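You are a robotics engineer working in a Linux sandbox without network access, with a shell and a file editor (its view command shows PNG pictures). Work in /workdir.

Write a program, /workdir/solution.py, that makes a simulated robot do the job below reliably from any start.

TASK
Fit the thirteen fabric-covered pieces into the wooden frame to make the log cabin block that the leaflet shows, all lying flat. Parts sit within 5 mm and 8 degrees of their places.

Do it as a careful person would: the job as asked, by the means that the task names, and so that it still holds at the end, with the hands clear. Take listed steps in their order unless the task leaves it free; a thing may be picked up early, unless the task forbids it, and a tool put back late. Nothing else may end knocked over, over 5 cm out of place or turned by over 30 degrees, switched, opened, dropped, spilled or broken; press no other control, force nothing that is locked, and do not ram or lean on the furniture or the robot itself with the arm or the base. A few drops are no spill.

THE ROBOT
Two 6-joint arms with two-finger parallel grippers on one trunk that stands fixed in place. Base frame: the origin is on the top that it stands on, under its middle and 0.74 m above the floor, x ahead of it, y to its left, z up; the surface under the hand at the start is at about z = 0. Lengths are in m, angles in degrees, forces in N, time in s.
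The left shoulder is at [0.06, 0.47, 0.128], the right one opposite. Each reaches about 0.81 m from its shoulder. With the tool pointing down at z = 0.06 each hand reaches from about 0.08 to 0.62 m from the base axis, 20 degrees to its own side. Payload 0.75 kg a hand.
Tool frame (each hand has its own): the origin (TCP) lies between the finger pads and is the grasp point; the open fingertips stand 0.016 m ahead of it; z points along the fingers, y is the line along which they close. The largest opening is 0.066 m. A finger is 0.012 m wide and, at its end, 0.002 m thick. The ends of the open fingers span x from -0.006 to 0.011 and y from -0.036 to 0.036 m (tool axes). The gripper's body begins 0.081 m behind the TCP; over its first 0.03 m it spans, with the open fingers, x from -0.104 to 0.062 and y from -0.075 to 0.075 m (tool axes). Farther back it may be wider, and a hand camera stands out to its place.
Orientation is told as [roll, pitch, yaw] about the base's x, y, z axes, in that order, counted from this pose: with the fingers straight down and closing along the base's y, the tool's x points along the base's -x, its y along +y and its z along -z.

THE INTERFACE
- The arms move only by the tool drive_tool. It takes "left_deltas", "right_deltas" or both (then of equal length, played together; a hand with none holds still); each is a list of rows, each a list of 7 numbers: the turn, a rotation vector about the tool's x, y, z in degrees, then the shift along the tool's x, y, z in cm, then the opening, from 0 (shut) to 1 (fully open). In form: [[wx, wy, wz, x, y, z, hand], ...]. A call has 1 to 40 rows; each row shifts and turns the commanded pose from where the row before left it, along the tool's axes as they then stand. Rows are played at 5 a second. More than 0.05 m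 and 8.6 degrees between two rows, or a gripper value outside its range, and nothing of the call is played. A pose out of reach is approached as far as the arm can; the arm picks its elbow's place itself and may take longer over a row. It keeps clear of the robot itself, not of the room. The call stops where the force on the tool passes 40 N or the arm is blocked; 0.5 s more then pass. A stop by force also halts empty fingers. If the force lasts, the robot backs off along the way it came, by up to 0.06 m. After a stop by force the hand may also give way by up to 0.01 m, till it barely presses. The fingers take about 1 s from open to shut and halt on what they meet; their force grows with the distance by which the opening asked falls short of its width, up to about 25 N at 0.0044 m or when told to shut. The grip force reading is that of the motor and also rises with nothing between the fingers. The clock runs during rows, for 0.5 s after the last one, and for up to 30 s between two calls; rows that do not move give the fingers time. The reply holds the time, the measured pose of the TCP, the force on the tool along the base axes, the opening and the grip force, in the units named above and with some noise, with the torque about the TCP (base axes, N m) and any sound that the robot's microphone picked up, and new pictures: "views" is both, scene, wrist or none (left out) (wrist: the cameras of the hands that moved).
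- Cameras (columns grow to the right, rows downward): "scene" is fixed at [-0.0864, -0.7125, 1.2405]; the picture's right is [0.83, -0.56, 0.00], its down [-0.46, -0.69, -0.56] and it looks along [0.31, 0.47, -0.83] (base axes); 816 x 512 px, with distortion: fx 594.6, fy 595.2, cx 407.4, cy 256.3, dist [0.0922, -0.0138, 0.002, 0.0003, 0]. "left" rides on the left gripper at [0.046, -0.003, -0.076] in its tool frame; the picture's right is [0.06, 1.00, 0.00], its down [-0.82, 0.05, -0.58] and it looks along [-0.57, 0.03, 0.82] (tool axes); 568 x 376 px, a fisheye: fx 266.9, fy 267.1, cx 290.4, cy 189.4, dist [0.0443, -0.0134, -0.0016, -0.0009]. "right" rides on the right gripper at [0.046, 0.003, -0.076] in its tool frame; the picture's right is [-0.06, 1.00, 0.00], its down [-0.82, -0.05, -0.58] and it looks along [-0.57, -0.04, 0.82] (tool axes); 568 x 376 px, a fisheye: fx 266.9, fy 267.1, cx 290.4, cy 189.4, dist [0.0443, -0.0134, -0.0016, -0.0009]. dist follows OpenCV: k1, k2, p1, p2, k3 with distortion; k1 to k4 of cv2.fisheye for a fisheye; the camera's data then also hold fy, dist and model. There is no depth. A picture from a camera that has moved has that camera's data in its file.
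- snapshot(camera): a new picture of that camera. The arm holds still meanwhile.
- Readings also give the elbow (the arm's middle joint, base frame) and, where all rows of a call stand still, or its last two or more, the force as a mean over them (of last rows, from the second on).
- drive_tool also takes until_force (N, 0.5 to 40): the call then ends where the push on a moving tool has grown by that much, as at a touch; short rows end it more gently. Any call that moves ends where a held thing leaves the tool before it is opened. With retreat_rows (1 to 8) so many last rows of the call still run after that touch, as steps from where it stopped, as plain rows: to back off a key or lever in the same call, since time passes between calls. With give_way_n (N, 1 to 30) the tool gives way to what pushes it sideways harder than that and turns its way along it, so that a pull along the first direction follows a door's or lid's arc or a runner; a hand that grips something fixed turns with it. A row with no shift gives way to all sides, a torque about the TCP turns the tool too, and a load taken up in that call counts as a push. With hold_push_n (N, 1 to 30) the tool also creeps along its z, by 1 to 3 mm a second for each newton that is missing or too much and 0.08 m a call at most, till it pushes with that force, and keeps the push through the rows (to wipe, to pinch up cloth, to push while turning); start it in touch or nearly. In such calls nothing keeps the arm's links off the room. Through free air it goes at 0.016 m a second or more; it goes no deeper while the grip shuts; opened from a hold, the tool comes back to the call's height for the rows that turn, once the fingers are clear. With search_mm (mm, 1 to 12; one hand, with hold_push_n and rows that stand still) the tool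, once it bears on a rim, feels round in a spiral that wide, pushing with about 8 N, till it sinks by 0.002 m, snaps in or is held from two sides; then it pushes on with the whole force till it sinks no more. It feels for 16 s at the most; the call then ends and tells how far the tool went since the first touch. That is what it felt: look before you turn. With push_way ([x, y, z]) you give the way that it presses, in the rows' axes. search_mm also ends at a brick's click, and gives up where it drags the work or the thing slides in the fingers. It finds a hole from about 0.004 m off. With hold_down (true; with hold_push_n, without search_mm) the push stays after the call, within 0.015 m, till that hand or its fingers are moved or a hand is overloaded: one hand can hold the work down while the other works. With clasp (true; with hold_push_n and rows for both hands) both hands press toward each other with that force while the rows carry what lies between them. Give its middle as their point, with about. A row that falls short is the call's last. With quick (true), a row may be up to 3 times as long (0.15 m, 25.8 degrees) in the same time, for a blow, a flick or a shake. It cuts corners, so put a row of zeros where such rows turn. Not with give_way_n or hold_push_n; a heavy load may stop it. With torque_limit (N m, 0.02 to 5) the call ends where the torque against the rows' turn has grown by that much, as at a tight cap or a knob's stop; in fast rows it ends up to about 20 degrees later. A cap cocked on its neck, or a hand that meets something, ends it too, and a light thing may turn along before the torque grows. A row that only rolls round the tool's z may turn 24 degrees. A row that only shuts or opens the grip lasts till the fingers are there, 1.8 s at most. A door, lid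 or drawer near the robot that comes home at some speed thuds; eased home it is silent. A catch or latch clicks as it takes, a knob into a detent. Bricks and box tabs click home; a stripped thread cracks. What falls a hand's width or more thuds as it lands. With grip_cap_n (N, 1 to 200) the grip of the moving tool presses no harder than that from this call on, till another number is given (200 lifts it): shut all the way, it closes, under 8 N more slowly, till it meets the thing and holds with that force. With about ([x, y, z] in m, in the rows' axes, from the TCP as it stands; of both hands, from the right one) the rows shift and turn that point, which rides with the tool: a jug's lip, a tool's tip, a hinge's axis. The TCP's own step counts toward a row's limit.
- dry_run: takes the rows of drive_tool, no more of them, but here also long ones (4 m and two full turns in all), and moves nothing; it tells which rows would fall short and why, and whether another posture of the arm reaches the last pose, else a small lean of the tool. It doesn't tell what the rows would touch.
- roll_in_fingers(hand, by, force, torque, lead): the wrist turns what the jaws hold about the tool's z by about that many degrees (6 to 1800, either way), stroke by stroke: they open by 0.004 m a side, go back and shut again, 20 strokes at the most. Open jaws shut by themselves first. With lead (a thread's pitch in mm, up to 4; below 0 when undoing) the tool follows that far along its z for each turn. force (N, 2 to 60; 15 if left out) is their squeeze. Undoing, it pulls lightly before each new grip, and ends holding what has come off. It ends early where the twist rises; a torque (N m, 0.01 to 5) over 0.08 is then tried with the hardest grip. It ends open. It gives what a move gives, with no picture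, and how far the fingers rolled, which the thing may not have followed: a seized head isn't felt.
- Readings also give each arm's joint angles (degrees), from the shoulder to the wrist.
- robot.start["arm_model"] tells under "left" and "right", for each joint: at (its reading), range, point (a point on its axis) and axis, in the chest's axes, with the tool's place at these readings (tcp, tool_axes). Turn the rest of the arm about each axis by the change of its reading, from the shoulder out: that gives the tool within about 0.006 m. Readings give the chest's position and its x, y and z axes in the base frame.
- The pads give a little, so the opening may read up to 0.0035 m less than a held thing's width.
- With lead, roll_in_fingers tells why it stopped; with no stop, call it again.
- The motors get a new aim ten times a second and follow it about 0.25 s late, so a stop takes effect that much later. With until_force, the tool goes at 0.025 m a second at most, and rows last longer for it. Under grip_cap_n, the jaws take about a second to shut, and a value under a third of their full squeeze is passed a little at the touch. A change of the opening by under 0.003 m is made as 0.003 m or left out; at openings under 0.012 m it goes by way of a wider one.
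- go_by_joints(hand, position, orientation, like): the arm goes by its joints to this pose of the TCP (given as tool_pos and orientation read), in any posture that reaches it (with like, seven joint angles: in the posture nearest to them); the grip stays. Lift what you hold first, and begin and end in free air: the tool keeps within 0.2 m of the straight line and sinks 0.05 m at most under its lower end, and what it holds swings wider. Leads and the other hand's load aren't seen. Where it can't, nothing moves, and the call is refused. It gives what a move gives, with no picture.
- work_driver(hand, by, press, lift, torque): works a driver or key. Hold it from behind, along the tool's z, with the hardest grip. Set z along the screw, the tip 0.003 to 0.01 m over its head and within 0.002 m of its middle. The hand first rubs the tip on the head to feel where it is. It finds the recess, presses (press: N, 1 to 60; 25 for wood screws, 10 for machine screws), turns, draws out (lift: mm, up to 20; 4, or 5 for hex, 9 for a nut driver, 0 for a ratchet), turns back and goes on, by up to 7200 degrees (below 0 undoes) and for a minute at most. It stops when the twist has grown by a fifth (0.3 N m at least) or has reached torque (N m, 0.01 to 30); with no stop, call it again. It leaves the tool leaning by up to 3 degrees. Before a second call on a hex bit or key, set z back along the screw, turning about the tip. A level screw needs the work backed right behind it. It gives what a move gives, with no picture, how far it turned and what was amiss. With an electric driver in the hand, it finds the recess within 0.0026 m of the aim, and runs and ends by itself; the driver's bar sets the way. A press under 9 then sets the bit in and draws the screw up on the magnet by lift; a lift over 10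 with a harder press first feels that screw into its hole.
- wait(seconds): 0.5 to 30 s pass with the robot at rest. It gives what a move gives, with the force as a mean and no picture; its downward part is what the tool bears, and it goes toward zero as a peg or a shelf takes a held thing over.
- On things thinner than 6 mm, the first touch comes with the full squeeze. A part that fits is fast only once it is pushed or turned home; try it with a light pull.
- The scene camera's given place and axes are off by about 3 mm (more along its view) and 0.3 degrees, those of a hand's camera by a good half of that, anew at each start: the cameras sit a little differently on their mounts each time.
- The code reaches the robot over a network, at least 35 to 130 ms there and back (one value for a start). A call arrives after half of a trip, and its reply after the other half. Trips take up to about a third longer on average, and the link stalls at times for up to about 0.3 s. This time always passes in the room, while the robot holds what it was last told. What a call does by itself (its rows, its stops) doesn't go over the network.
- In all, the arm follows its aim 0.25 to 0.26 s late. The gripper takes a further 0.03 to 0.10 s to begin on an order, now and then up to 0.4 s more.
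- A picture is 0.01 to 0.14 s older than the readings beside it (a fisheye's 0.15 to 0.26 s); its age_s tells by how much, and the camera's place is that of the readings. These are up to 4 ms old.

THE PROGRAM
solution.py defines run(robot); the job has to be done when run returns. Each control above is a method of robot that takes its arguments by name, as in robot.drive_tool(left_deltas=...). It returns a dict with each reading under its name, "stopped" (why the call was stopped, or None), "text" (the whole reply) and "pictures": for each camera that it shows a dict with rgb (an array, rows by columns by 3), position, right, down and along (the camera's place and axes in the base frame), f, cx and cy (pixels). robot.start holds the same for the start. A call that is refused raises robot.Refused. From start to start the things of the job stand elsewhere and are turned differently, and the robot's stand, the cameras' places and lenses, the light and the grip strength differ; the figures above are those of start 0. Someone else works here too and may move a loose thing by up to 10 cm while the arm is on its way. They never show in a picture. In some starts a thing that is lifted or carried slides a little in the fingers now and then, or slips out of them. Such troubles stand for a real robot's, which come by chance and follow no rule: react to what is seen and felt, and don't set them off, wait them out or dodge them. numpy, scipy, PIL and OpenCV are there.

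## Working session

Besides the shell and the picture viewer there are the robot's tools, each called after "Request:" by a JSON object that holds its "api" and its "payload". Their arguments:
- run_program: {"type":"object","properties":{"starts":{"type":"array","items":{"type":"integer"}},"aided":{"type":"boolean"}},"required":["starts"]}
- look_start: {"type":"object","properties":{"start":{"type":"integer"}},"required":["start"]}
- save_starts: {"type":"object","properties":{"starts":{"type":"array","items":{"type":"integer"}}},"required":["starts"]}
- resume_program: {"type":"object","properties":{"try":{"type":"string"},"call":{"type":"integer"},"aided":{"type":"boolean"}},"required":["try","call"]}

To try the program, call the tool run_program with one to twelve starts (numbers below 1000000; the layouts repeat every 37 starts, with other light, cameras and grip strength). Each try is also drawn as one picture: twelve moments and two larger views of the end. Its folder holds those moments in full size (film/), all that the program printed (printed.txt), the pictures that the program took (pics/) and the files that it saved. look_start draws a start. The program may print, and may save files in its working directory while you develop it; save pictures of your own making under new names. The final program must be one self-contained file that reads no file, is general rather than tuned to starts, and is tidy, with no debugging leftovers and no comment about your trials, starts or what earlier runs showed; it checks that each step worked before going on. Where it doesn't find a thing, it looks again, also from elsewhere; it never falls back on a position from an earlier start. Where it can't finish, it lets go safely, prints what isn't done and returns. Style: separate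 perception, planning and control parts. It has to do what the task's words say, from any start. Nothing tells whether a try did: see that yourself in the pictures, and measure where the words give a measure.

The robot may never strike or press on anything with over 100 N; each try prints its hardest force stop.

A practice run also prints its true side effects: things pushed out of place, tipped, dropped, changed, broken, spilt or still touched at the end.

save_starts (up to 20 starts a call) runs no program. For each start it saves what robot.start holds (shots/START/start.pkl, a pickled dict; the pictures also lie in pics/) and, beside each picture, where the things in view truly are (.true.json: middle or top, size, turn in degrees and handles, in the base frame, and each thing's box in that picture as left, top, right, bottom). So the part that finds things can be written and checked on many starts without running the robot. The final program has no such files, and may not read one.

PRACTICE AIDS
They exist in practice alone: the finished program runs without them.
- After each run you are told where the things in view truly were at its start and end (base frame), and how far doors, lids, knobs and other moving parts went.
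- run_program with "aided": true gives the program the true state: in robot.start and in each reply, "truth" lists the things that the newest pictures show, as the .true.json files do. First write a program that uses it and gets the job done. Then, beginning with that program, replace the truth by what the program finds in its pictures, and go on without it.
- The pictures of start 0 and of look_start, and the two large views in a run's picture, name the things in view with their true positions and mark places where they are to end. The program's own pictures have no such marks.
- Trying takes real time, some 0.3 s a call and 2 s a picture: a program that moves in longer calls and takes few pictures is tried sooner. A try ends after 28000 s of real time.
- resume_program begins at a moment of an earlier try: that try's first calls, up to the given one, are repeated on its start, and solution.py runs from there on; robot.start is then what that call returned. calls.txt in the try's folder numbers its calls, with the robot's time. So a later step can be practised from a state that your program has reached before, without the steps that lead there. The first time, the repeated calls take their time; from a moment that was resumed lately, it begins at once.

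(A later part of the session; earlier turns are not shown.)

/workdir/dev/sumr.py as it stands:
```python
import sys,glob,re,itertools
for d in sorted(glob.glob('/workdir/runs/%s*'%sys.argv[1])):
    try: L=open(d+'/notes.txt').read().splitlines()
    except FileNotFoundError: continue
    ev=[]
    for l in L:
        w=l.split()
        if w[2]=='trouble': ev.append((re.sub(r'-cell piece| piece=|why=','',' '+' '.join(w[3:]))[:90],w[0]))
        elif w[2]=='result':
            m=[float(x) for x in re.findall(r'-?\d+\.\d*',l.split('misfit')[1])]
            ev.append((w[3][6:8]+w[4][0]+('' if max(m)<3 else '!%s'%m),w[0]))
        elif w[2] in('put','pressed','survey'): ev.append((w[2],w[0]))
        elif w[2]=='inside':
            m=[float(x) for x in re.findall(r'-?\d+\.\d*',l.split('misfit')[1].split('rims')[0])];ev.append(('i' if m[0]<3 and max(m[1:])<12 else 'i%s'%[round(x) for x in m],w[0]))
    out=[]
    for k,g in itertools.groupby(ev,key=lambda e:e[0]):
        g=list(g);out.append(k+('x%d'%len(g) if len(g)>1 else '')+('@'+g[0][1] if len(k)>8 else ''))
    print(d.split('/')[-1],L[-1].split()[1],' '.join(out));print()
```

Request:
{"api": "run_program", "payload": {"starts": [26,27,28,29,31,32], "aided": true}}

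```text
start 26: the program ran to its end; ended at 1445 s after 902 calls; force stops 0; side effects: none; picture: runs/017_start26/film.png
truly, at the start (base frame, m): block frame middle [0.322, -0.033, 0.01], turned -90.0 degrees; fabric square middle [0.375, 0.471, 0.01], turned 97.0 degrees; fabric square middle [0.49, -0.181, 0.01], turned 72.0 degrees; short fabric log middle [0.281, 0.128, 0.016], turned 88.0 degrees; short fabric log middle [0.424, -0.316, 0.016], turned -121.0 degrees; short fabric log middle [0.473, -0.107, 0.01], turned -95.0 degrees; short fabric log middle [0.412, -0.222, 0.016], turned -41.0 degrees; long fabric log middle [0.205, -0.366, 0.014], turned -116.0 degrees; long fabric log middle [0.113, -0.223, 0.01], turned 94.0 degrees; long fabric log middle [0.368, -0.37, 0.016], turned -90.0 degrees; long fabric log middle [0.1, 0.271, 0.01], turned -35.0 degrees; long fabric log middle [0.312, -0.273, 0.016], turned -90.0 degrees; long fabric log middle [0.469, 0.201, 0.01], turned -91.0 degrees; long fabric log middle [0.319, 0.324, 0.016], turned -118.0 degrees; small design board middle [0.34, 0.235, 0.003], turned -90.0 degrees; log cabin leaflet middle [0.621, -0.019, 0.133], turned -89.0 degrees
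truly, at the end (base frame, m): block frame middle [0.322, -0.033, 0.01], turned -90.0 degrees; fabric square middle [0.322, -0.033, 0.02], turned -180.0 degrees; fabric square middle [0.323, -0.059, 0.02], turned 90.0 degrees; short fabric log middle [0.296, -0.047, 0.02], turned 89.0 degrees; short fabric log middle [0.311, -0.007, 0.02], turned 0.0 degrees; short fabric log middle [0.348, -0.033, 0.02], turned -90.0 degrees; short fabric log middle [0.321, -0.084, 0.02], turned 0.0 degrees; long fabric log middle [0.271, -0.046, 0.02], turned -90.0 degrees; long fabric log middle [0.311, 0.018, 0.02], turned 0.0 degrees; long fabric log middle [0.373, -0.034, 0.02], turned -90.0 degrees; long fabric log middle [0.322, -0.109, 0.02], turned 180.0 degrees; long fabric log middle [0.247, -0.045, 0.02], turned -90.0 degrees; long fabric log middle [0.311, 0.042, 0.02], turned 0.0 degrees; long fabric log middle [0.398, -0.034, 0.02], turned -90.0 degrees; large design board middle [0.34, -0.315, 0.003], turned -90.0 degrees; small design board middle [0.34, 0.235, 0.003], turned -90.0 degrees

start 27: the program ran to its end; ended at 1118 s after 734 calls; force stops 0; side effects: none; picture: runs/017_start27/film.png
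truly, at the start (base frame, m): block frame middle [0.314, 0.043, 0.01], turned -87.0 degrees; fabric square middle [0.277, 0.422, 0.016], turned 172.0 degrees; fabric square middle [0.459, -0.01, 0.01], turned -161.0 degrees; short fabric log middle [0.483, 0.275, 0.01], turned 25.0 degrees; short fabric log middle [0.31, -0.315, 0.016], turned -90.0 degrees; short fabric log middle [0.382, 0.282, 0.016], turned 109.0 degrees; short fabric log middle [0.364, -0.143, 0.016], turned -90.0 degrees; long fabric log middle [0.199, -0.344, 0.014], turned -144.0 degrees; long fabric log middle [0.181, -0.156, 0.013], turned -154.0 degrees; long fabric log middle [0.455, -0.191, 0.015], turned -114.0 degrees; long fabric log middle [0.344, 0.578, 0.01], turned 25.0 degrees; long fabric log middle [0.308, -0.181, 0.016], turned -90.0 degrees; long fabric log middle [0.483, 0.422, 0.013], turned 9.0 degrees; long fabric log middle [0.089, 0.263, 0.01], turned 69.0 degrees; large design board middle [0.337, -0.223, 0.003], turned -90.0 degrees; small design board middle [0.34, 0.335, 0.003], turned -90.0 degrees
truly, at the end (base frame, m): block frame middle [0.314, 0.043, 0.01], turned -88.0 degrees; fabric square middle [0.277, 0.422, 0.016], turned 172.0 degrees; fabric square middle [0.459, -0.01, 0.01], turned -161.0 degrees; short fabric log middle [0.483, 0.275, 0.01], turned 25.0 degrees; short fabric log middle [0.192, 0.025, 0.012], turned 98.0 degrees; short fabric log middle [0.339, 0.044, 0.02], turned 92.0 degrees; short fabric log middle [0.315, -0.007, 0.02], turned -178.0 degrees; long fabric log middle [0.264, 0.028, 0.02], turned -88.0 degrees; long fabric log middle [0.3, 0.094, 0.02], turned -178.0 degrees; long fabric log middle [0.365, 0.046, 0.02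], turned -88.0 degrees; long fabric log middle [0.316, -0.032, 0.02], turned -178.0 degrees; long fabric log middle [0.239, 0.028, 0.02], turned -88.0 degrees; long fabric log middle [0.298, 0.118, 0.02], turned 2.0 degrees; long fabric log middle [0.389, 0.047, 0.02], turned 92.0 degrees; small design board middle [0.34, 0.335, 0.003], turned -90.0 degrees; yellow t-shirt middle [0.521, -0.522, -0.001], its own corners (two of the hem, then the upper outer ends) [[0.289, -0.359, 0.002], [0.289, -0.692, 0.002], [0.633, -0.704, -0.087], [0.636, -0.273, 0.003]], the middle of its top edge [0.724, -0.525, 0.002], 100% lying open

start 28: the program ran to its end; ended at 1438 s after 922 calls; force stops 0; side effects: none; picture: runs/017_start28/film.png
truly, at the start (base frame, m): block frame middle [0.353, -0.039, 0.01], turned -86.0 degrees; fabric square middle [0.213, 0.184, 0.01], turned 76.0 degrees; fabric square middle [0.167, 0.019, 0.01], turned 106.0 degrees; short fabric log middle [0.453, 0.176, 0.01], turned 87.0 degrees; short fabric log middle [0.447, -0.191, 0.016], turned 152.0 degrees; short fabric log middle [0.373, 0.128, 0.016], turned -136.0 degrees; short fabric log middle [0.378, -0.221, 0.016], turned 93.0 degrees; long fabric log middle [0.248, -0.354, 0.016], turned 70.0 degrees; long fabric log middle [0.208, -0.218, 0.014], turned -26.0 degrees; long fabric log middle [0.439, -0.343, 0.016], turned 3.0 degrees; long fabric log middle [0.403, 0.276, 0.016], turned 176.0 degrees; long fabric log middle [0.309, -0.272, 0.016], turned -90.0 degrees; long fabric log middle [0.375, 0.463, 0.01], turned 127.0 degrees; long fabric log middle [0.475, 0.336, 0.014], turned 178.0 degrees; small design board middle [0.34, 0.235, 0.003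], turned -90.0 degrees; large design board middle [0.337, -0.314, 0.003], turned -90.0 degrees
truly, at the end (base frame, m): block frame middle [0.353, -0.038, 0.01], turned -86.0 degrees; fabric square middle [0.354, -0.039, 0.02], turned 5.0 degrees; fabric square middle [0.352, -0.064, 0.02], turned -86.0 degrees; short fabric log middle [0.327, -0.053, 0.022], turned 93.0 degrees; short fabric log middle [0.338, -0.013, 0.02], turned -176.0 degrees; short fabric log middle [0.38, -0.036, 0.02], turned 94.0 degrees; short fabric log middle [0.358, -0.088, 0.02], turned 4.0 degrees; long fabric log middle [0.304, -0.054, 0.02], turned 94.0 degrees; long fabric log middle [0.337, 0.012, 0.02], turned -176.0 degrees; long fabric log middle [0.404, -0.034, 0.02], turned -86.0 degrees; long fabric log middle [0.359, -0.113, 0.02], turned 4.0 degrees; long fabric log middle [0.279, -0.056, 0.02], turned -86.0 degrees; long fabric log middle [0.336, 0.036, 0.02], turned -176.0 degrees; long fabric log middle [0.429, -0.032, 0.02], turned 94.0 degrees; large design board middle [0.337, -0.314, 0.003], turned -90.0 degrees; small design board middle [0.34, 0.235, 0.003], turned -90.0 degrees

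start 29: the program ran to its end; ended at 1152 s after 764 calls; force stops 0; side effects: none; picture: runs/017_start29/film.png
truly, at the start (base frame, m): block frame middle [0.276, 0.003, 0.01], turned -90.0 degrees; fabric square middle [0.353, 0.145, 0.01], turned -3.0 degrees; fabric square middle [0.461, -0.291, 0.01], turned -11.0 degrees; short fabric log middle [0.339, 0.336, 0.016], turned 51.0 degrees; short fabric log middle [0.426, -0.048, 0.01], turned -116.0 degrees; short fabric log middle [0.479, 0.37, 0.01], turned 134.0 degrees; short fabric log middle [0.33, -0.142, 0.016], turned 176.0 degrees; long fabric log middle [0.035, -0.299, 0.01], turned -93.0 degrees; long fabric log middle [0.172, -0.176, 0.015], turned 22.0 degrees; long fabric log middle [0.383, -0.243, 0.016], turned 109.0 degrees; long fabric log middle [0.251, 0.454, 0.014], turned 95.0 degrees; long fabric log middle [0.262, -0.223, 0.016], turned -90.0 degrees; long fabric log middle [0.354, 0.239, 0.016], turned 180.0 degrees; long fabric log middle [0.167, 0.293, 0.014], turned -32.0 degrees; small design board middle [0.28, 0.285, 0.003], turned -85.0 degrees; large design board middle [0.29, -0.265, 0.003], turned -90.0 degrees
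truly, at the end (base frame, m): block frame middle [0.276, 0.003, 0.01], turned -91.0 degrees; fabric square middle [0.277, 0.004, 0.02], turned -88.0 degrees; fabric square middle [0.276, -0.022, 0.02], turned 90.0 degrees; short fabric log middle [0.249, -0.009, 0.02], turned -91.0 degrees; short fabric log middle [0.262, 0.029, 0.02], turned 179.0 degrees; short fabric log middle [0.302, 0.001, 0.02], turned 89.0 degrees; short fabric log middle [0.276, -0.048, 0.02], turned 179.0 degrees; long fabric log middle [0.225, -0.009, 0.02], turned -91.0 degrees; long fabric log middle [0.264, 0.054, 0.02], turned 179.0 degrees; long fabric log middle [0.327, 0.003, 0.02], turned 89.0 degrees; long fabric log middle [0.275, -0.073, 0.02], turned -1.0 degrees; long fabric log middle [0.2, -0.009, 0.02], turned -91.0 degrees; long fabric log middle [0.265, 0.078, 0.02], turned 179.0 degrees; long fabric log middle [0.351, 0.002, 0.02], turned -91.0 degrees; yellow t-shirt middle [0.471, -0.572, -0.001], its own corners (two of the hem, then the upper outer ends) [[0.239, -0.409, 0.002], [0.239, -0.742, 0.002], [0.583, -0.754, -0.087], [0.586, -0.323, 0.003]], the middle of its top edge [0.674, -0.575, 0.002], 100% lying open; large design board middle [0.29, -0.265, 0.003], turned -90.0 degrees

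start 31: the program ran to its end; ended at 1296 s after 808 calls; force stops 0; side effects: none; picture: runs/017_start31/film.png
truly, at the start (base frame, m): block frame middle [0.33, -0.04, 0.01], turned -90.0 degrees; fabric square middle [0.433, 0.47, 0.01], turned -78.0 degrees; fabric square middle [0.479, -0.234, 0.016], turned -1.0 degrees; short fabric log middle [0.463, 0.349, 0.01], turned -152.0 degrees; short fabric log middle [0.323, -0.394, 0.016], turned -96.0 degrees; short fabric log middle [0.468, 0.036, 0.01], turned 84.0 degrees; short fabric log middle [0.433, -0.176, 0.015], turned 9.0 degrees; long fabric log middle [0.243, -0.329, 0.016], turned 127.0 degrees; long fabric log middle [0.248, -0.221, 0.015], turned -32.0 degrees; long fabric log middle [0.383, -0.363, 0.016], turned -96.0 degrees; long fabric log middle [0.54, 0.273, 0.01], turned -166.0 degrees; long fabric log middle [0.337, -0.261, 0.016], turned -96.0 degrees; long fabric log middle [0.398, 0.159, 0.016], turned -27.0 degrees; long fabric log middle [0.225, 0.279, 0.016], turned -106.0 degrees; small design board middle [0.315, 0.233, 0.003], turned -84.0 degrees; large design board middle [0.36, -0.305, 0.003], turned -96.0 degrees
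truly, at the end (base frame, m): block frame middle [0.33, -0.04, 0.01], turned -90.0 degrees; fabric square middle [0.331, -0.04, 0.02], turned 90.0 degrees; fabric square middle [0.331, -0.066, 0.02], turned 90.0 degrees; short fabric log middle [0.305, -0.052, 0.02], turned 90.0 degrees; short fabric log middle [0.317, -0.014, 0.02], turned -1.0 degrees; short fabric log middle [0.356, -0.04, 0.02], turned 90.0 degrees; short fabric log middle [0.329, -0.091, 0.02], turned 180.0 degrees; long fabric log middle [0.279, -0.052, 0.02], turned 90.0 degrees; long fabric log middle [0.318, 0.011, 0.02], turned 0.0 degrees; long fabric log middle [0.381, -0.04, 0.02], turned -90.0 degrees; long fabric log middle [0.33, -0.115, 0.02], turned 180.0 degrees; long fabric log middle [0.255, -0.052, 0.02], turned -90.0 degrees; long fabric log middle [0.318, 0.035, 0.02], turned 0.0 degrees; long fabric log middle [0.406, -0.04, 0.02], turned 90.0 degrees; large design board middle [0.36, -0.305, 0.003], turned -96.0 degrees; small design board middle [0.315, 0.233, 0.003], turned -84.0 degrees

start 32: the program ran to its end; ended at 1580 s after 982 calls; force stops 0; side effects: none; picture: runs/017_start32/film.png
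truly, at the start (base frame, m): block frame middle [0.328, -0.053, 0.01], turned -89.0 degrees; fabric square middle [0.393, 0.266, 0.016], turned -160.0 degrees; fabric square middle [0.465, 0.025, 0.01], turned -92.0 degrees; short fabric log middle [0.464, 0.154, 0.01], turned 106.0 degrees; short fabric log middle [0.339, -0.406, 0.016], turned -88.0 degrees; short fabric log middle [0.465, 0.41, 0.01], turned 15.0 degrees; short fabric log middle [0.143, -0.115, 0.01], turned -120.0 degrees; long fabric log middle [0.251, -0.473, 0.014], turned 63.0 degrees; long fabric log middle [0.177, -0.26, 0.01], turned 89.0 degrees; long fabric log middle [0.483, -0.324, 0.015], turned 16.0 degrees; long fabric log middle [0.502, 0.275, 0.01], turned -88.0 degrees; long fabric log middle [0.334, -0.271, 0.016], turned -88.0 degrees; long fabric log middle [0.186, 0.187, 0.01], turned -99.0 degrees; long fabric log middle [0.087, 0.186, 0.01], turned 118.0 degrees; large design board middle [0.364, -0.313, 0.003], turned -88.0 degrees; small design board middle [0.34, 0.235, 0.003], turned -90.0 degrees
truly, at the end (base frame, m): block frame middle [0.328, -0.052, 0.01], turned -90.0 degrees; fabric square middle [0.328, -0.052, 0.02], turned 0.0 degrees; fabric square middle [0.327, -0.078, 0.02], turned -180.0 degrees; short fabric log middle [0.302, -0.064, 0.02], turned 90.0 degrees; short fabric log middle [0.315, -0.026, 0.02], turned 0.0 degrees; short fabric log middle [0.354, -0.052, 0.02], turned -90.0 degrees; short fabric log middle [0.328, -0.103, 0.02], turned 0.0 degrees; long fabric log middle [0.277, -0.065, 0.02], turned 90.0 degrees; long fabric log middle [0.315, -0.001, 0.02], turned 0.0 degrees; long fabric log middle [0.379, -0.051, 0.02], turned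 90.0 degrees; long fabric log middle [0.328, -0.128, 0.02], turned 0.0 degrees; long fabric log middle [0.252, -0.065, 0.02], turned -90.0 degrees; long fabric log middle [0.315, 0.023, 0.02], turned -180.0 degrees; long fabric log middle [0.403, -0.052, 0.02], turned -90.0 degrees; large design board middle [0.364, -0.313, 0.003], turned -88.0 degrees; small design board middle [0.34, 0.235, 0.003], turned -90.0 degrees
```

```bash
cd /workdir; ls; ls runs | tail -20; python3 dev/sumr.py 017; wc -l src/*.py
```

```text
dev
pics
runs
shots
solution.py
src
start0
v
015_start41
015_start44
015_start45
015_start59
016_start11
016_start12
016_start14
016_start16
016_start17
016_start18
016_start21
016_start23
016_start24
016_start41
017_start26
017_start27
017_start28
017_start29
017_start31
017_start32
017_start26 t1434 survey put blue 7 injected slip@69 survey i bl7 blue 6 it is not where it was expected@148 survey i bl6 pink 6 injected slip@239 survey i pi6 put i pi5 purple 5 injected slip@383 survey i pu5 i pu4 yellow 4 injected slip@510 survey i ye4 yellow 3 injected slip@595 survey i ye3 i[1, 12, 12]@696 te3 i te2 i wh2 i wh1 put red 1 it needs another grip@849 i[4, 10, 10]@877 re1

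017_start27 t1109 survey blue 7 it needs another grip@43 i bl7 blue 6 injected slip@101 survey i bl6 pink 6 injected slip@194 survey i pi6 pink 5 injected slip@287 survey i pi5 i pu5 put i pu4 i ye4 i ye3 i te3 put teal 2 injected slip@591 survey teal 2 it needs another grip@635 teal 2 injected slip@652 survey teal 2 there is no room for the fingers beside itx8@697

017_start28 t1428 survey put i bl7 blue 6 injected slip@116 survey i bl6 pink 6 injected slip@209 survey pink 6 injected slip@261 survey i pi6 put i pi5 i pu5 i[2, 13, 13]@468 pu4![3.7, -1.0, -1.4]@475 i ye4 yellow 3 injected slip@518 survey i ye3 teal 3 injected slip@603 survey put i te3 i te2 i[2, 19, 18]@778 i[1, 12, 12]@795 wh2 i wh1 put i re1

017_start29 t1142 survey i bl7 blue 6 injected slip@86 survey i bl6 i pi6 put i pi5 i pu5 i pu4 yellow 4 injected slip@347 survey yellow 4 it sits askew in the fingers@400 put i[1, 14, 8]@441 ye4 i ye3 i te3 i te2 i wh2 white 1 injected slip@630 survey i wh1 i re1

017_start31 t1286 survey put i bl7 blue 6 injected slip@106 survey blue 6 injected slip@159 survey i bl6 pink 6 injected slip@250 survey i pi6 put i pi5 i pu5 i pu4 i[2, 12, 7]@479 ye4 i ye3 teal 3 injected slip@535 survey i te3 i te2 i wh2 i[3, 8, 8]@725 wh1 put i re1

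017_start32 t1570 survey blue 7 it needs another grip@95 blue 7 injected slip@119 survey i bl7 i bl6 pink 6 injected slip@246 survey pink 6 injected slip@351 survey pink 6 injected slip@410 survey i pi6 pink 5 injected slip@496 survey put i pi5 i pu5 i pu4 i ye4 i ye3 put i te3 i te2 i wh2 i wh1 put i re1

  104 src/a_geom.py
  153 src/b_cam.py
  245 src/c_colour.py
  406 src/d_block.py
  130 src/e_model.py
  351 src/f_plan.py
  170 src/g_arm.py
  353 src/h_job.py
 1912 total
```

```bash
cd /workdir; cat src/h_job.py
```

```text
# ---------------------------------------------------------------------------
# Control: the job
# ---------------------------------------------------------------------------

# The fingers read less than the first opening on a piece that is on its side, and more than the second on one askew.
SIDE_GRIP, SQUARE_GRIP = 21 * MM, 24.1 * MM


def note(*args, **kw):
    pass


class Job:
    def __init__(self, robot):
        self.scene = Scene()
        self.arms = {side: Arm(robot, side, self.scene) for side in ("left", "right")}
        self.reaches = {side: arm.reach for side, arm in self.arms.items()}
        self.arms_agree, self.in_work = False, None
        for side, arm in self.arms.items():
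            arm.develop(robot.start["pictures"][side])

    def park(self, arm):
        goal = viewpoint(arm.kinematics.sign, *PARKING)
        if np.linalg.norm(goal[:3, 3] - arm.tool[:3, 3]) > 0.05 and not arm.travel(goal):
            raise Trouble("no clear way to park an arm")

    def use(self, side):
        """The arm on that side, with the other one out of its way."""
        self.park(self.arms["right" if side == "left" else "left"])
        return self.arms[side]

    def match_origins(self, views):
        """Makes both arms count the grid's cells from the same one, by the frame that both see."""
        left, right = (find_frame(views[side], frame_boxes()) for side in ("left", "right"))
        self.arms_agree = left is not None and right is not None
        if self.arms_agree:
            self.scene.base = flattened(self.arms["left"].calibration.base)
            shift = np.round((left - right)[:3, 3] / GRID_PITCH) * GRID_PITCH
            self.arms["right"].calibration.shift_origin(shift)
            for view in views["right"]:
                view.pose = shifted(view.pose, shift)

    def survey(self):
        """Looks over the table, and again from elsewhere if something is missing."""
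        views = {side: [] for side in self.arms}
        for viewpoints in VIEWPOINTS:
            for side in self.arms:
                arm = self.use(side)
                arm.opening = FULL_OPENING
                views[side] += [arm.look() for spot in viewpoints if arm.travel(viewpoint(arm.kinematics.sign, *spot))]
            if not self.arms_agree:
                self.match_origins(views)
            if self.arms_agree and self.scene.take_stock(views["left"] + views["right"]):
                break
        note("survey", scene=self.scene)

    def examine(self, piece, views):
        """Measures a piece where it should lie, and forgets that place if it isn't there."""
        scene = self.scene
        if np.linalg.norm(piece.pose[:2, 3] - scene.frame[:2, 3]) < FRAME_INNER * 0.7:
            scene.track_frame(views, [piece.box.placed(piece.pose)])
        if not scene.measure(piece, views):
            piece.forget()
            raise Trouble("it is not where it was expected")

    def approach(self, piece):
        """Brings the best arm above the piece, measures the piece from two sides and notes its print."""
        for grip in itertools.islice(plan_grips(self.scene, self.reaches, piece), 25):
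            arm, expected = self.use(grip.side), turned_about(piece.pose, grip.quarters)
            tool = grip.tool(piece, expected)
            above = arm.reach.first_viewpoint(tool)
            arm.opening = FULL_OPENING
            opening = grip.opening(piece, expected, self.scene.neighbours(piece))
            if arm.travel(arm.reach.second_viewpoint(above, piece), None, [above, lifted(tool), tool], opening):
                note("plan", piece=str(piece), grip=grip)
                views = [arm.look()]
                arm.move(above)
                views.append(arm.look())
                piece.pose = expected
                self.examine(piece, views)
                piece.pose = piece.turned_like(piece.pose, expected)
                piece.known_print = top_print(views[1], piece.box.placed(piece.pose))
                return arm, grip
        piece.forget()
        raise Trouble("no arm reaches it")

    def look_at_hand(self, arm, piece, over_frame=False):
        """Measures how the piece sits in the fingers, and where the frame is."""
        view, scene = arm.look(), self.scene
        tracked = not over_frame or scene.track_frame([view], [piece.box.placed(arm.tool @ arm.held)])
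        likeness, where = fit_held(view, piece, arm.tool @ arm.held, scene.neighbours(piece))
        note("held", views=[view], fit=Fit(where, None, likeness, 0), boxes=[piece.box], guess=arm.tool @ arm.held, tool=arm.tool, others=scene.neighbours(piece))
        if not arm.grips or likeness < KNOWN_AGAIN:
            raise Trouble("it does not sit in the fingers as it should")
        arm.held = without_roll(inverse(arm.tool) @ where, -Z)
        return tracked

    def grip_target(self, piece, grip, opening):
        """The tool's pose for a grip, raised so that the fingertips stay off the frame and the fitted pieces."""
        tool = grip.tool(piece, piece.pose)
        tips = transform(tool, fingertips(opening + MM))
        rise = max(0.0, top_height(self.scene.block(self.scene.frame), tips) + MM - tips[:, 2].min())
        if rise > 4.5 * MM:
            raise Trouble("there is no room for the fingers beside it")
        return shifted(tool, Z * rise)

    def reach_round(self, arm, piece, grip):
        """Lowers the open fingers round a piece, with a last look from just above it."""
        neighbours = self.scene.neighbours(piece)
        opening = grip.opening(piece, piece.pose, neighbours)
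        tool = self.grip_target(piece, grip, opening)
        if arm.reach.visit_cost([tool]) == np.inf:
            raise Trouble("it needs another grip")
        arm.opening, near = opening, shifted(tool, Z * 18 * MM)
        arm.follow(eased_line(arm.tool, lifted(tool)) + eased_line(lifted(tool), near), rest=0)
        arm.settle(near, 1.5 * MM, DEG)
        view = arm.look()
        likeness, where = track_print(view, piece.box.placed(piece.pose), piece.known_print, [2 * MM, 2 * MM, 0, 0, 0, 2 * DEG])
        note("near", views=[view], fit=Fit(where, None, likeness, 0), boxes=[piece.box], guess=piece.pose, others=neighbours)
        if likeness < KNOWN_AGAIN:
            raise Trouble("it no longer lies under the hand")
        piece.pose = where
        tool = self.grip_target(piece, grip, opening)
        arm.settle(shifted(tool, Z * 18 * MM), 2 * MM, 1.5 * DEG, 2)
        arm.move(tool, rest=0)
        arm.settle(tool, 1.5 * MM, DEG, 2)

    def grasp(self, arm, piece, grip):
        self.reach_round(arm, piece, grip)
        arm.set_opening(0)
        if arm.gap > SQUARE_GRIP:
            arm.play(arm.still_rows(3))
        note("shut", gap=arm.gap)
        if not arm.grips or arm.gap > CELL + 7 * MM:
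            raise Trouble("the fingers did not shut on its sides")
        piece.pose = grip.gripped(piece, piece.pose, JAMMING_ANGLE)

    def lift(self, arm, piece):
        """Lifts the grasped piece and checks how it sits. One that may hang crooked goes straight back down."""
        held = inverse(arm.tool) @ piece.pose
        along = unit(held[:3, 0] * (1, 0, 1))
        arm.held = pose(held[:3, 3] * (1, 0, 1), np.column_stack([along, Y, np.cross(along, Y)]))
        grasping = arm.tool
        arm.move(lifted(grasping))
        if arm.gap > SQUARE_GRIP:
            raise Trouble("it sits askew in the fingers")
        if piece.on_side != (arm.gap < SIDE_GRIP):
            piece.on_side = not piece.on_side
            raise Trouble("it is another way up than it seemed")
        try:
            self.look_at_hand(arm, piece)
        except Trouble:
            if arm.grips:
                arm.move(shifted(grasping, Z * 4 * MM), touching=True)
                self.let_go(arm, piece)
            raise

    def let_go(self, arm, piece):
        arm.set_opening(max(arm.gap + 5 * MM, CELL + 6 * MM))
        if arm.held is not None:
            piece.pose, arm.held = without_roll(arm.tool @ arm.held), None
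            if piece.on_side:
                piece.on_side = False
                arm.move(arm.tool @ pose(-Z * 25 * MM), rest=0)
        arm.rise()

    def put_down(self, arm, piece, places=()):
        """Puts the held piece at the first of these places that the arm reaches, or else back where it was."""
        for place in itertools.chain(itertools.islice(places, 25), [piece.pose]):
            tool = place @ inverse(arm.held)
            if arm.travel(lifted(tool), load_points(piece, arm.held), [tool]):
                arm.move(shifted(tool, Z * 22 * MM), rest=0)
                arm.settle(shifted(tool, Z * 22 * MM), 2 * MM, DEG, 2)
                arm.move(shifted(tool, Z * 4 * MM), rest=0)
                arm.slide(shifted(tool, Z * 4 * MM), tool)
                note("put down", miss=difference(arm.tool, tool), at=np.round(place[:3, 3] / MM))
                return self.let_go(arm, piece)
        raise Trouble("there is no place to put it down")

    def hand_over(self, arm, piece):
        """Puts the held piece down where either arm can get a better grip on it."""
        piece.handovers += 1
        self.put_down(arm, piece, resting_places(self.scene, self.reaches, arm.side, piece, arm.held))

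    def try_insertion(self, arm, piece, quarters):
        """Works the held piece into its slot; backs out again and returns False if it doesn't go in."""
        scene = self.scene

        def tools():
            return [turned_about(step, quarters) @ inverse(arm.held) for step in insertion_poses(scene, piece)]

        arm.move(tools()[0])
        self.look_at_hand(arm, piece, over_frame=True)
        above, dipped, pushed, level = tools()
        arm.settle(above, tries=5)
        note("step", k="above", end=above, arm=arm, piece=piece)
        arm.follow(slow_line(above, dipped), rest=0)
        arm.settle(dipped, 1.5 * MM, DEG, 4)
        note("step", k="dipped", end=dipped, arm=arm, piece=piece)
        if arm.tool[2, 3] < dipped[2, 3] + 2.5 * MM:
            beside, home = seating_poses(scene, piece, level @ arm.held, arm.held)
            arm.slide(dipped, pushed, most=2 * MM)
            note("step", k="pushed", end=pushed, arm=arm, piece=piece)
            arm.slide(pushed, level)
            note("step", k="level", end=level, arm=arm, piece=piece)
            arm.slide(level, beside, scene.slot(piece)[:3, 1], within=3.5 * MM, most=4 * MM)
            note("step", k="beside", end=beside, arm=arm, piece=piece)
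            arm.slide(beside, home, most=6 * MM)
            note("step", k="home", end=home, arm=arm, piece=piece)
            arm.play(arm.still_rows(1))
            self.look_at_hand(arm, piece, over_frame=True)
            note("inside", misfit=np.round(np.array(scene.misfit(piece, arm.tool @ arm.held)) / MM, 1), rims=scene.rims(piece))
            if scene.is_inside(piece, arm.tool @ arm.held, 7 * MM):
                return True
        arm.follow(slow_line(arm.tool, at_height(arm.tool, above[2, 3] + 3 * MM), 2.5 * MM), touching=True)
        self.look_at_hand(arm, piece, over_frame=True)
        return False

    def insert(self, arm, piece):
        """Puts the held piece into its slot if it can; returns whether it did."""
        scene = self.scene
        depth = PIECE_HEIGHT / 2 - transform(inverse(arm.held), Z * FINGERTIP)[2]
        if piece.on_side or not 3 * MM < depth < 12 * MM:
            return False
        for _, quarters in placings(scene, arm.reach, piece, arm.held):
            steps = [turned_about(step, quarters) @ inverse(arm.held) for step in insertion_poses(scene, piece)]
            if arm.travel(at_height(steps[0], TRAVEL_HEIGHT + 10 * MM), load_points(piece, arm.held), steps[1::2]):
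                if not self.look_at_hand(arm, piece, over_frame=True):
                    self.put_down(arm, piece)
                    piece.pose = None
                    raise Trouble("the frame is not where it was")
                if not any(self.try_insertion(arm, piece, quarters) for _ in range(3)):
                    return False
                self.let_go(arm, piece)
                piece.pose = turned_about(scene.slot(piece), quarters)
                self.inspect(arm, piece)
                return True
        return False

    def inspect(self, arm, piece):
        arm.set_opening(FULL_OPENING)
        first = arm.look()
        if not arm.travel(arm.reach.second_viewpoint(arm.tool, piece)):
            raise Trouble("it could not be seen from a second place")
        self.examine(piece, [first, arm.look()])

    def press_home(self, piece):
        for side, tool in pressing_poses(self.scene, self.reaches, piece)[:8]:
            arm = self.use(side)
            if arm.travel(at_height(tool, TRAVEL_HEIGHT), onward=[tool]):
                arm.set_opening(0)
                above = shifted(tool, Z * 24 * MM)
                arm.move(above)
                arm.settle(above, 1.5 * MM, DEG)
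                arm.follow(slow_line(above, tool), touching=True)
                note("pressed", miss=difference(arm.tool, tool))
                arm.move(at_height(tool, TRAVEL_HEIGHT))
                piece.pose = piece.turned_like(self.scene.slot(piece), piece.pose)
                return self.inspect(arm, piece)

    def attempt(self, piece):
        scene = self.scene
        if piece.pose is None:
            self.survey()
        if piece.pose is None:
            raise Trouble("it was not found")
        arm, grip = self.approach(piece)
        if not scene.is_inside(piece, piece.pose) or piece.pressed and not scene.is_down(piece, piece.pose, SEATED):
            piece.pressed = False
            self.grasp(arm, piece, grip)
            if grip.twist:
                return self.let_go(arm, piece)
            self.lift(arm, piece)
            if not (grip.direct and self.insert(arm, piece)):
                return self.hand_over(arm, piece)
        for _ in range(2):
            if scene.is_inside(piece, piece.pose) and not scene.is_down(piece, piece.pose, FLUSH):
                piece.pressed = True
                self.press_home(piece)
        note("result", piece=str(piece), misfit=np.round(np.array(scene.misfit(piece, piece.pose)) / MM, 1))
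        piece.fitted = scene.is_down(piece, piece.pose, SEATED)

    def free_hands(self):
        """Puts down what is held, opens the hands and lifts them."""
        piece = self.in_work
        for arm in self.arms.values():
            if arm.held is not None:
                arm.play(arm.still_rows(4))
                if arm.grips:
                    arm.rise()
                    self.hand_over(arm, piece)
                else:
                    piece.pose = arm.held = None
            if arm.opening == 0:
                self.let_go(arm, piece)
            arm.rise()

    def fit(self, piece):
        """Fits one piece, recovering from what goes wrong; returns whether it is in."""
        self.in_work = piece
        for _ in range(12):
            try:
                self.free_hands()
                self.attempt(piece)
            except Trouble as trouble:
                print(f"Trying again with the {piece}: {trouble}.")
                note("trouble", piece=str(piece), why=str(trouble))
            if piece.fitted:
                return True
        return False

    def check_block(self):
        """Looks over the finished block, and takes every piece that seems out of place for a loose one."""
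        scene, views = self.scene, []
        for side in self.arms:
            arm = self.use(side)
            views += [arm.look() for spot in block_viewpoints(scene, arm.kinematics.sign) if arm.travel(spot)]
        if not scene.track_frame(views):
            self.survey()
        amiss = []
        for piece in scene.pieces:
            piece.pose, piece.fitted = scene.slot(piece), False
            if not any(scene.lies_home(piece, pair) for pair in itertools.combinations(best_views(views, piece.pose, 4), 2)):
                amiss.append(piece)
            piece.fitted = True
        for piece in amiss:
            piece.fitted = False

    def build(self):
        """Fits the pieces in the leaflet's order, and goes over those again that the check finds amiss."""
        for round_ in range(3):
            if not all(self.fit(piece) for piece in self.scene.loose):
                return
            if round_ < 2:
                self.check_block()
            if not self.scene.loose:
                return

    def finish(self):
        self.free_hands()
        for arm in self.arms.values():
            self.park(arm)


def run(robot):
    job = Job(robot)
    for step in (job.build, job.finish):
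        try:
            step()
        except Trouble as trouble:
            print(f"Could not go on: {trouble}.")
    if job.scene.loose:
        print("Not fitted:", ", ".join(map(str, job.scene.loose)))
```

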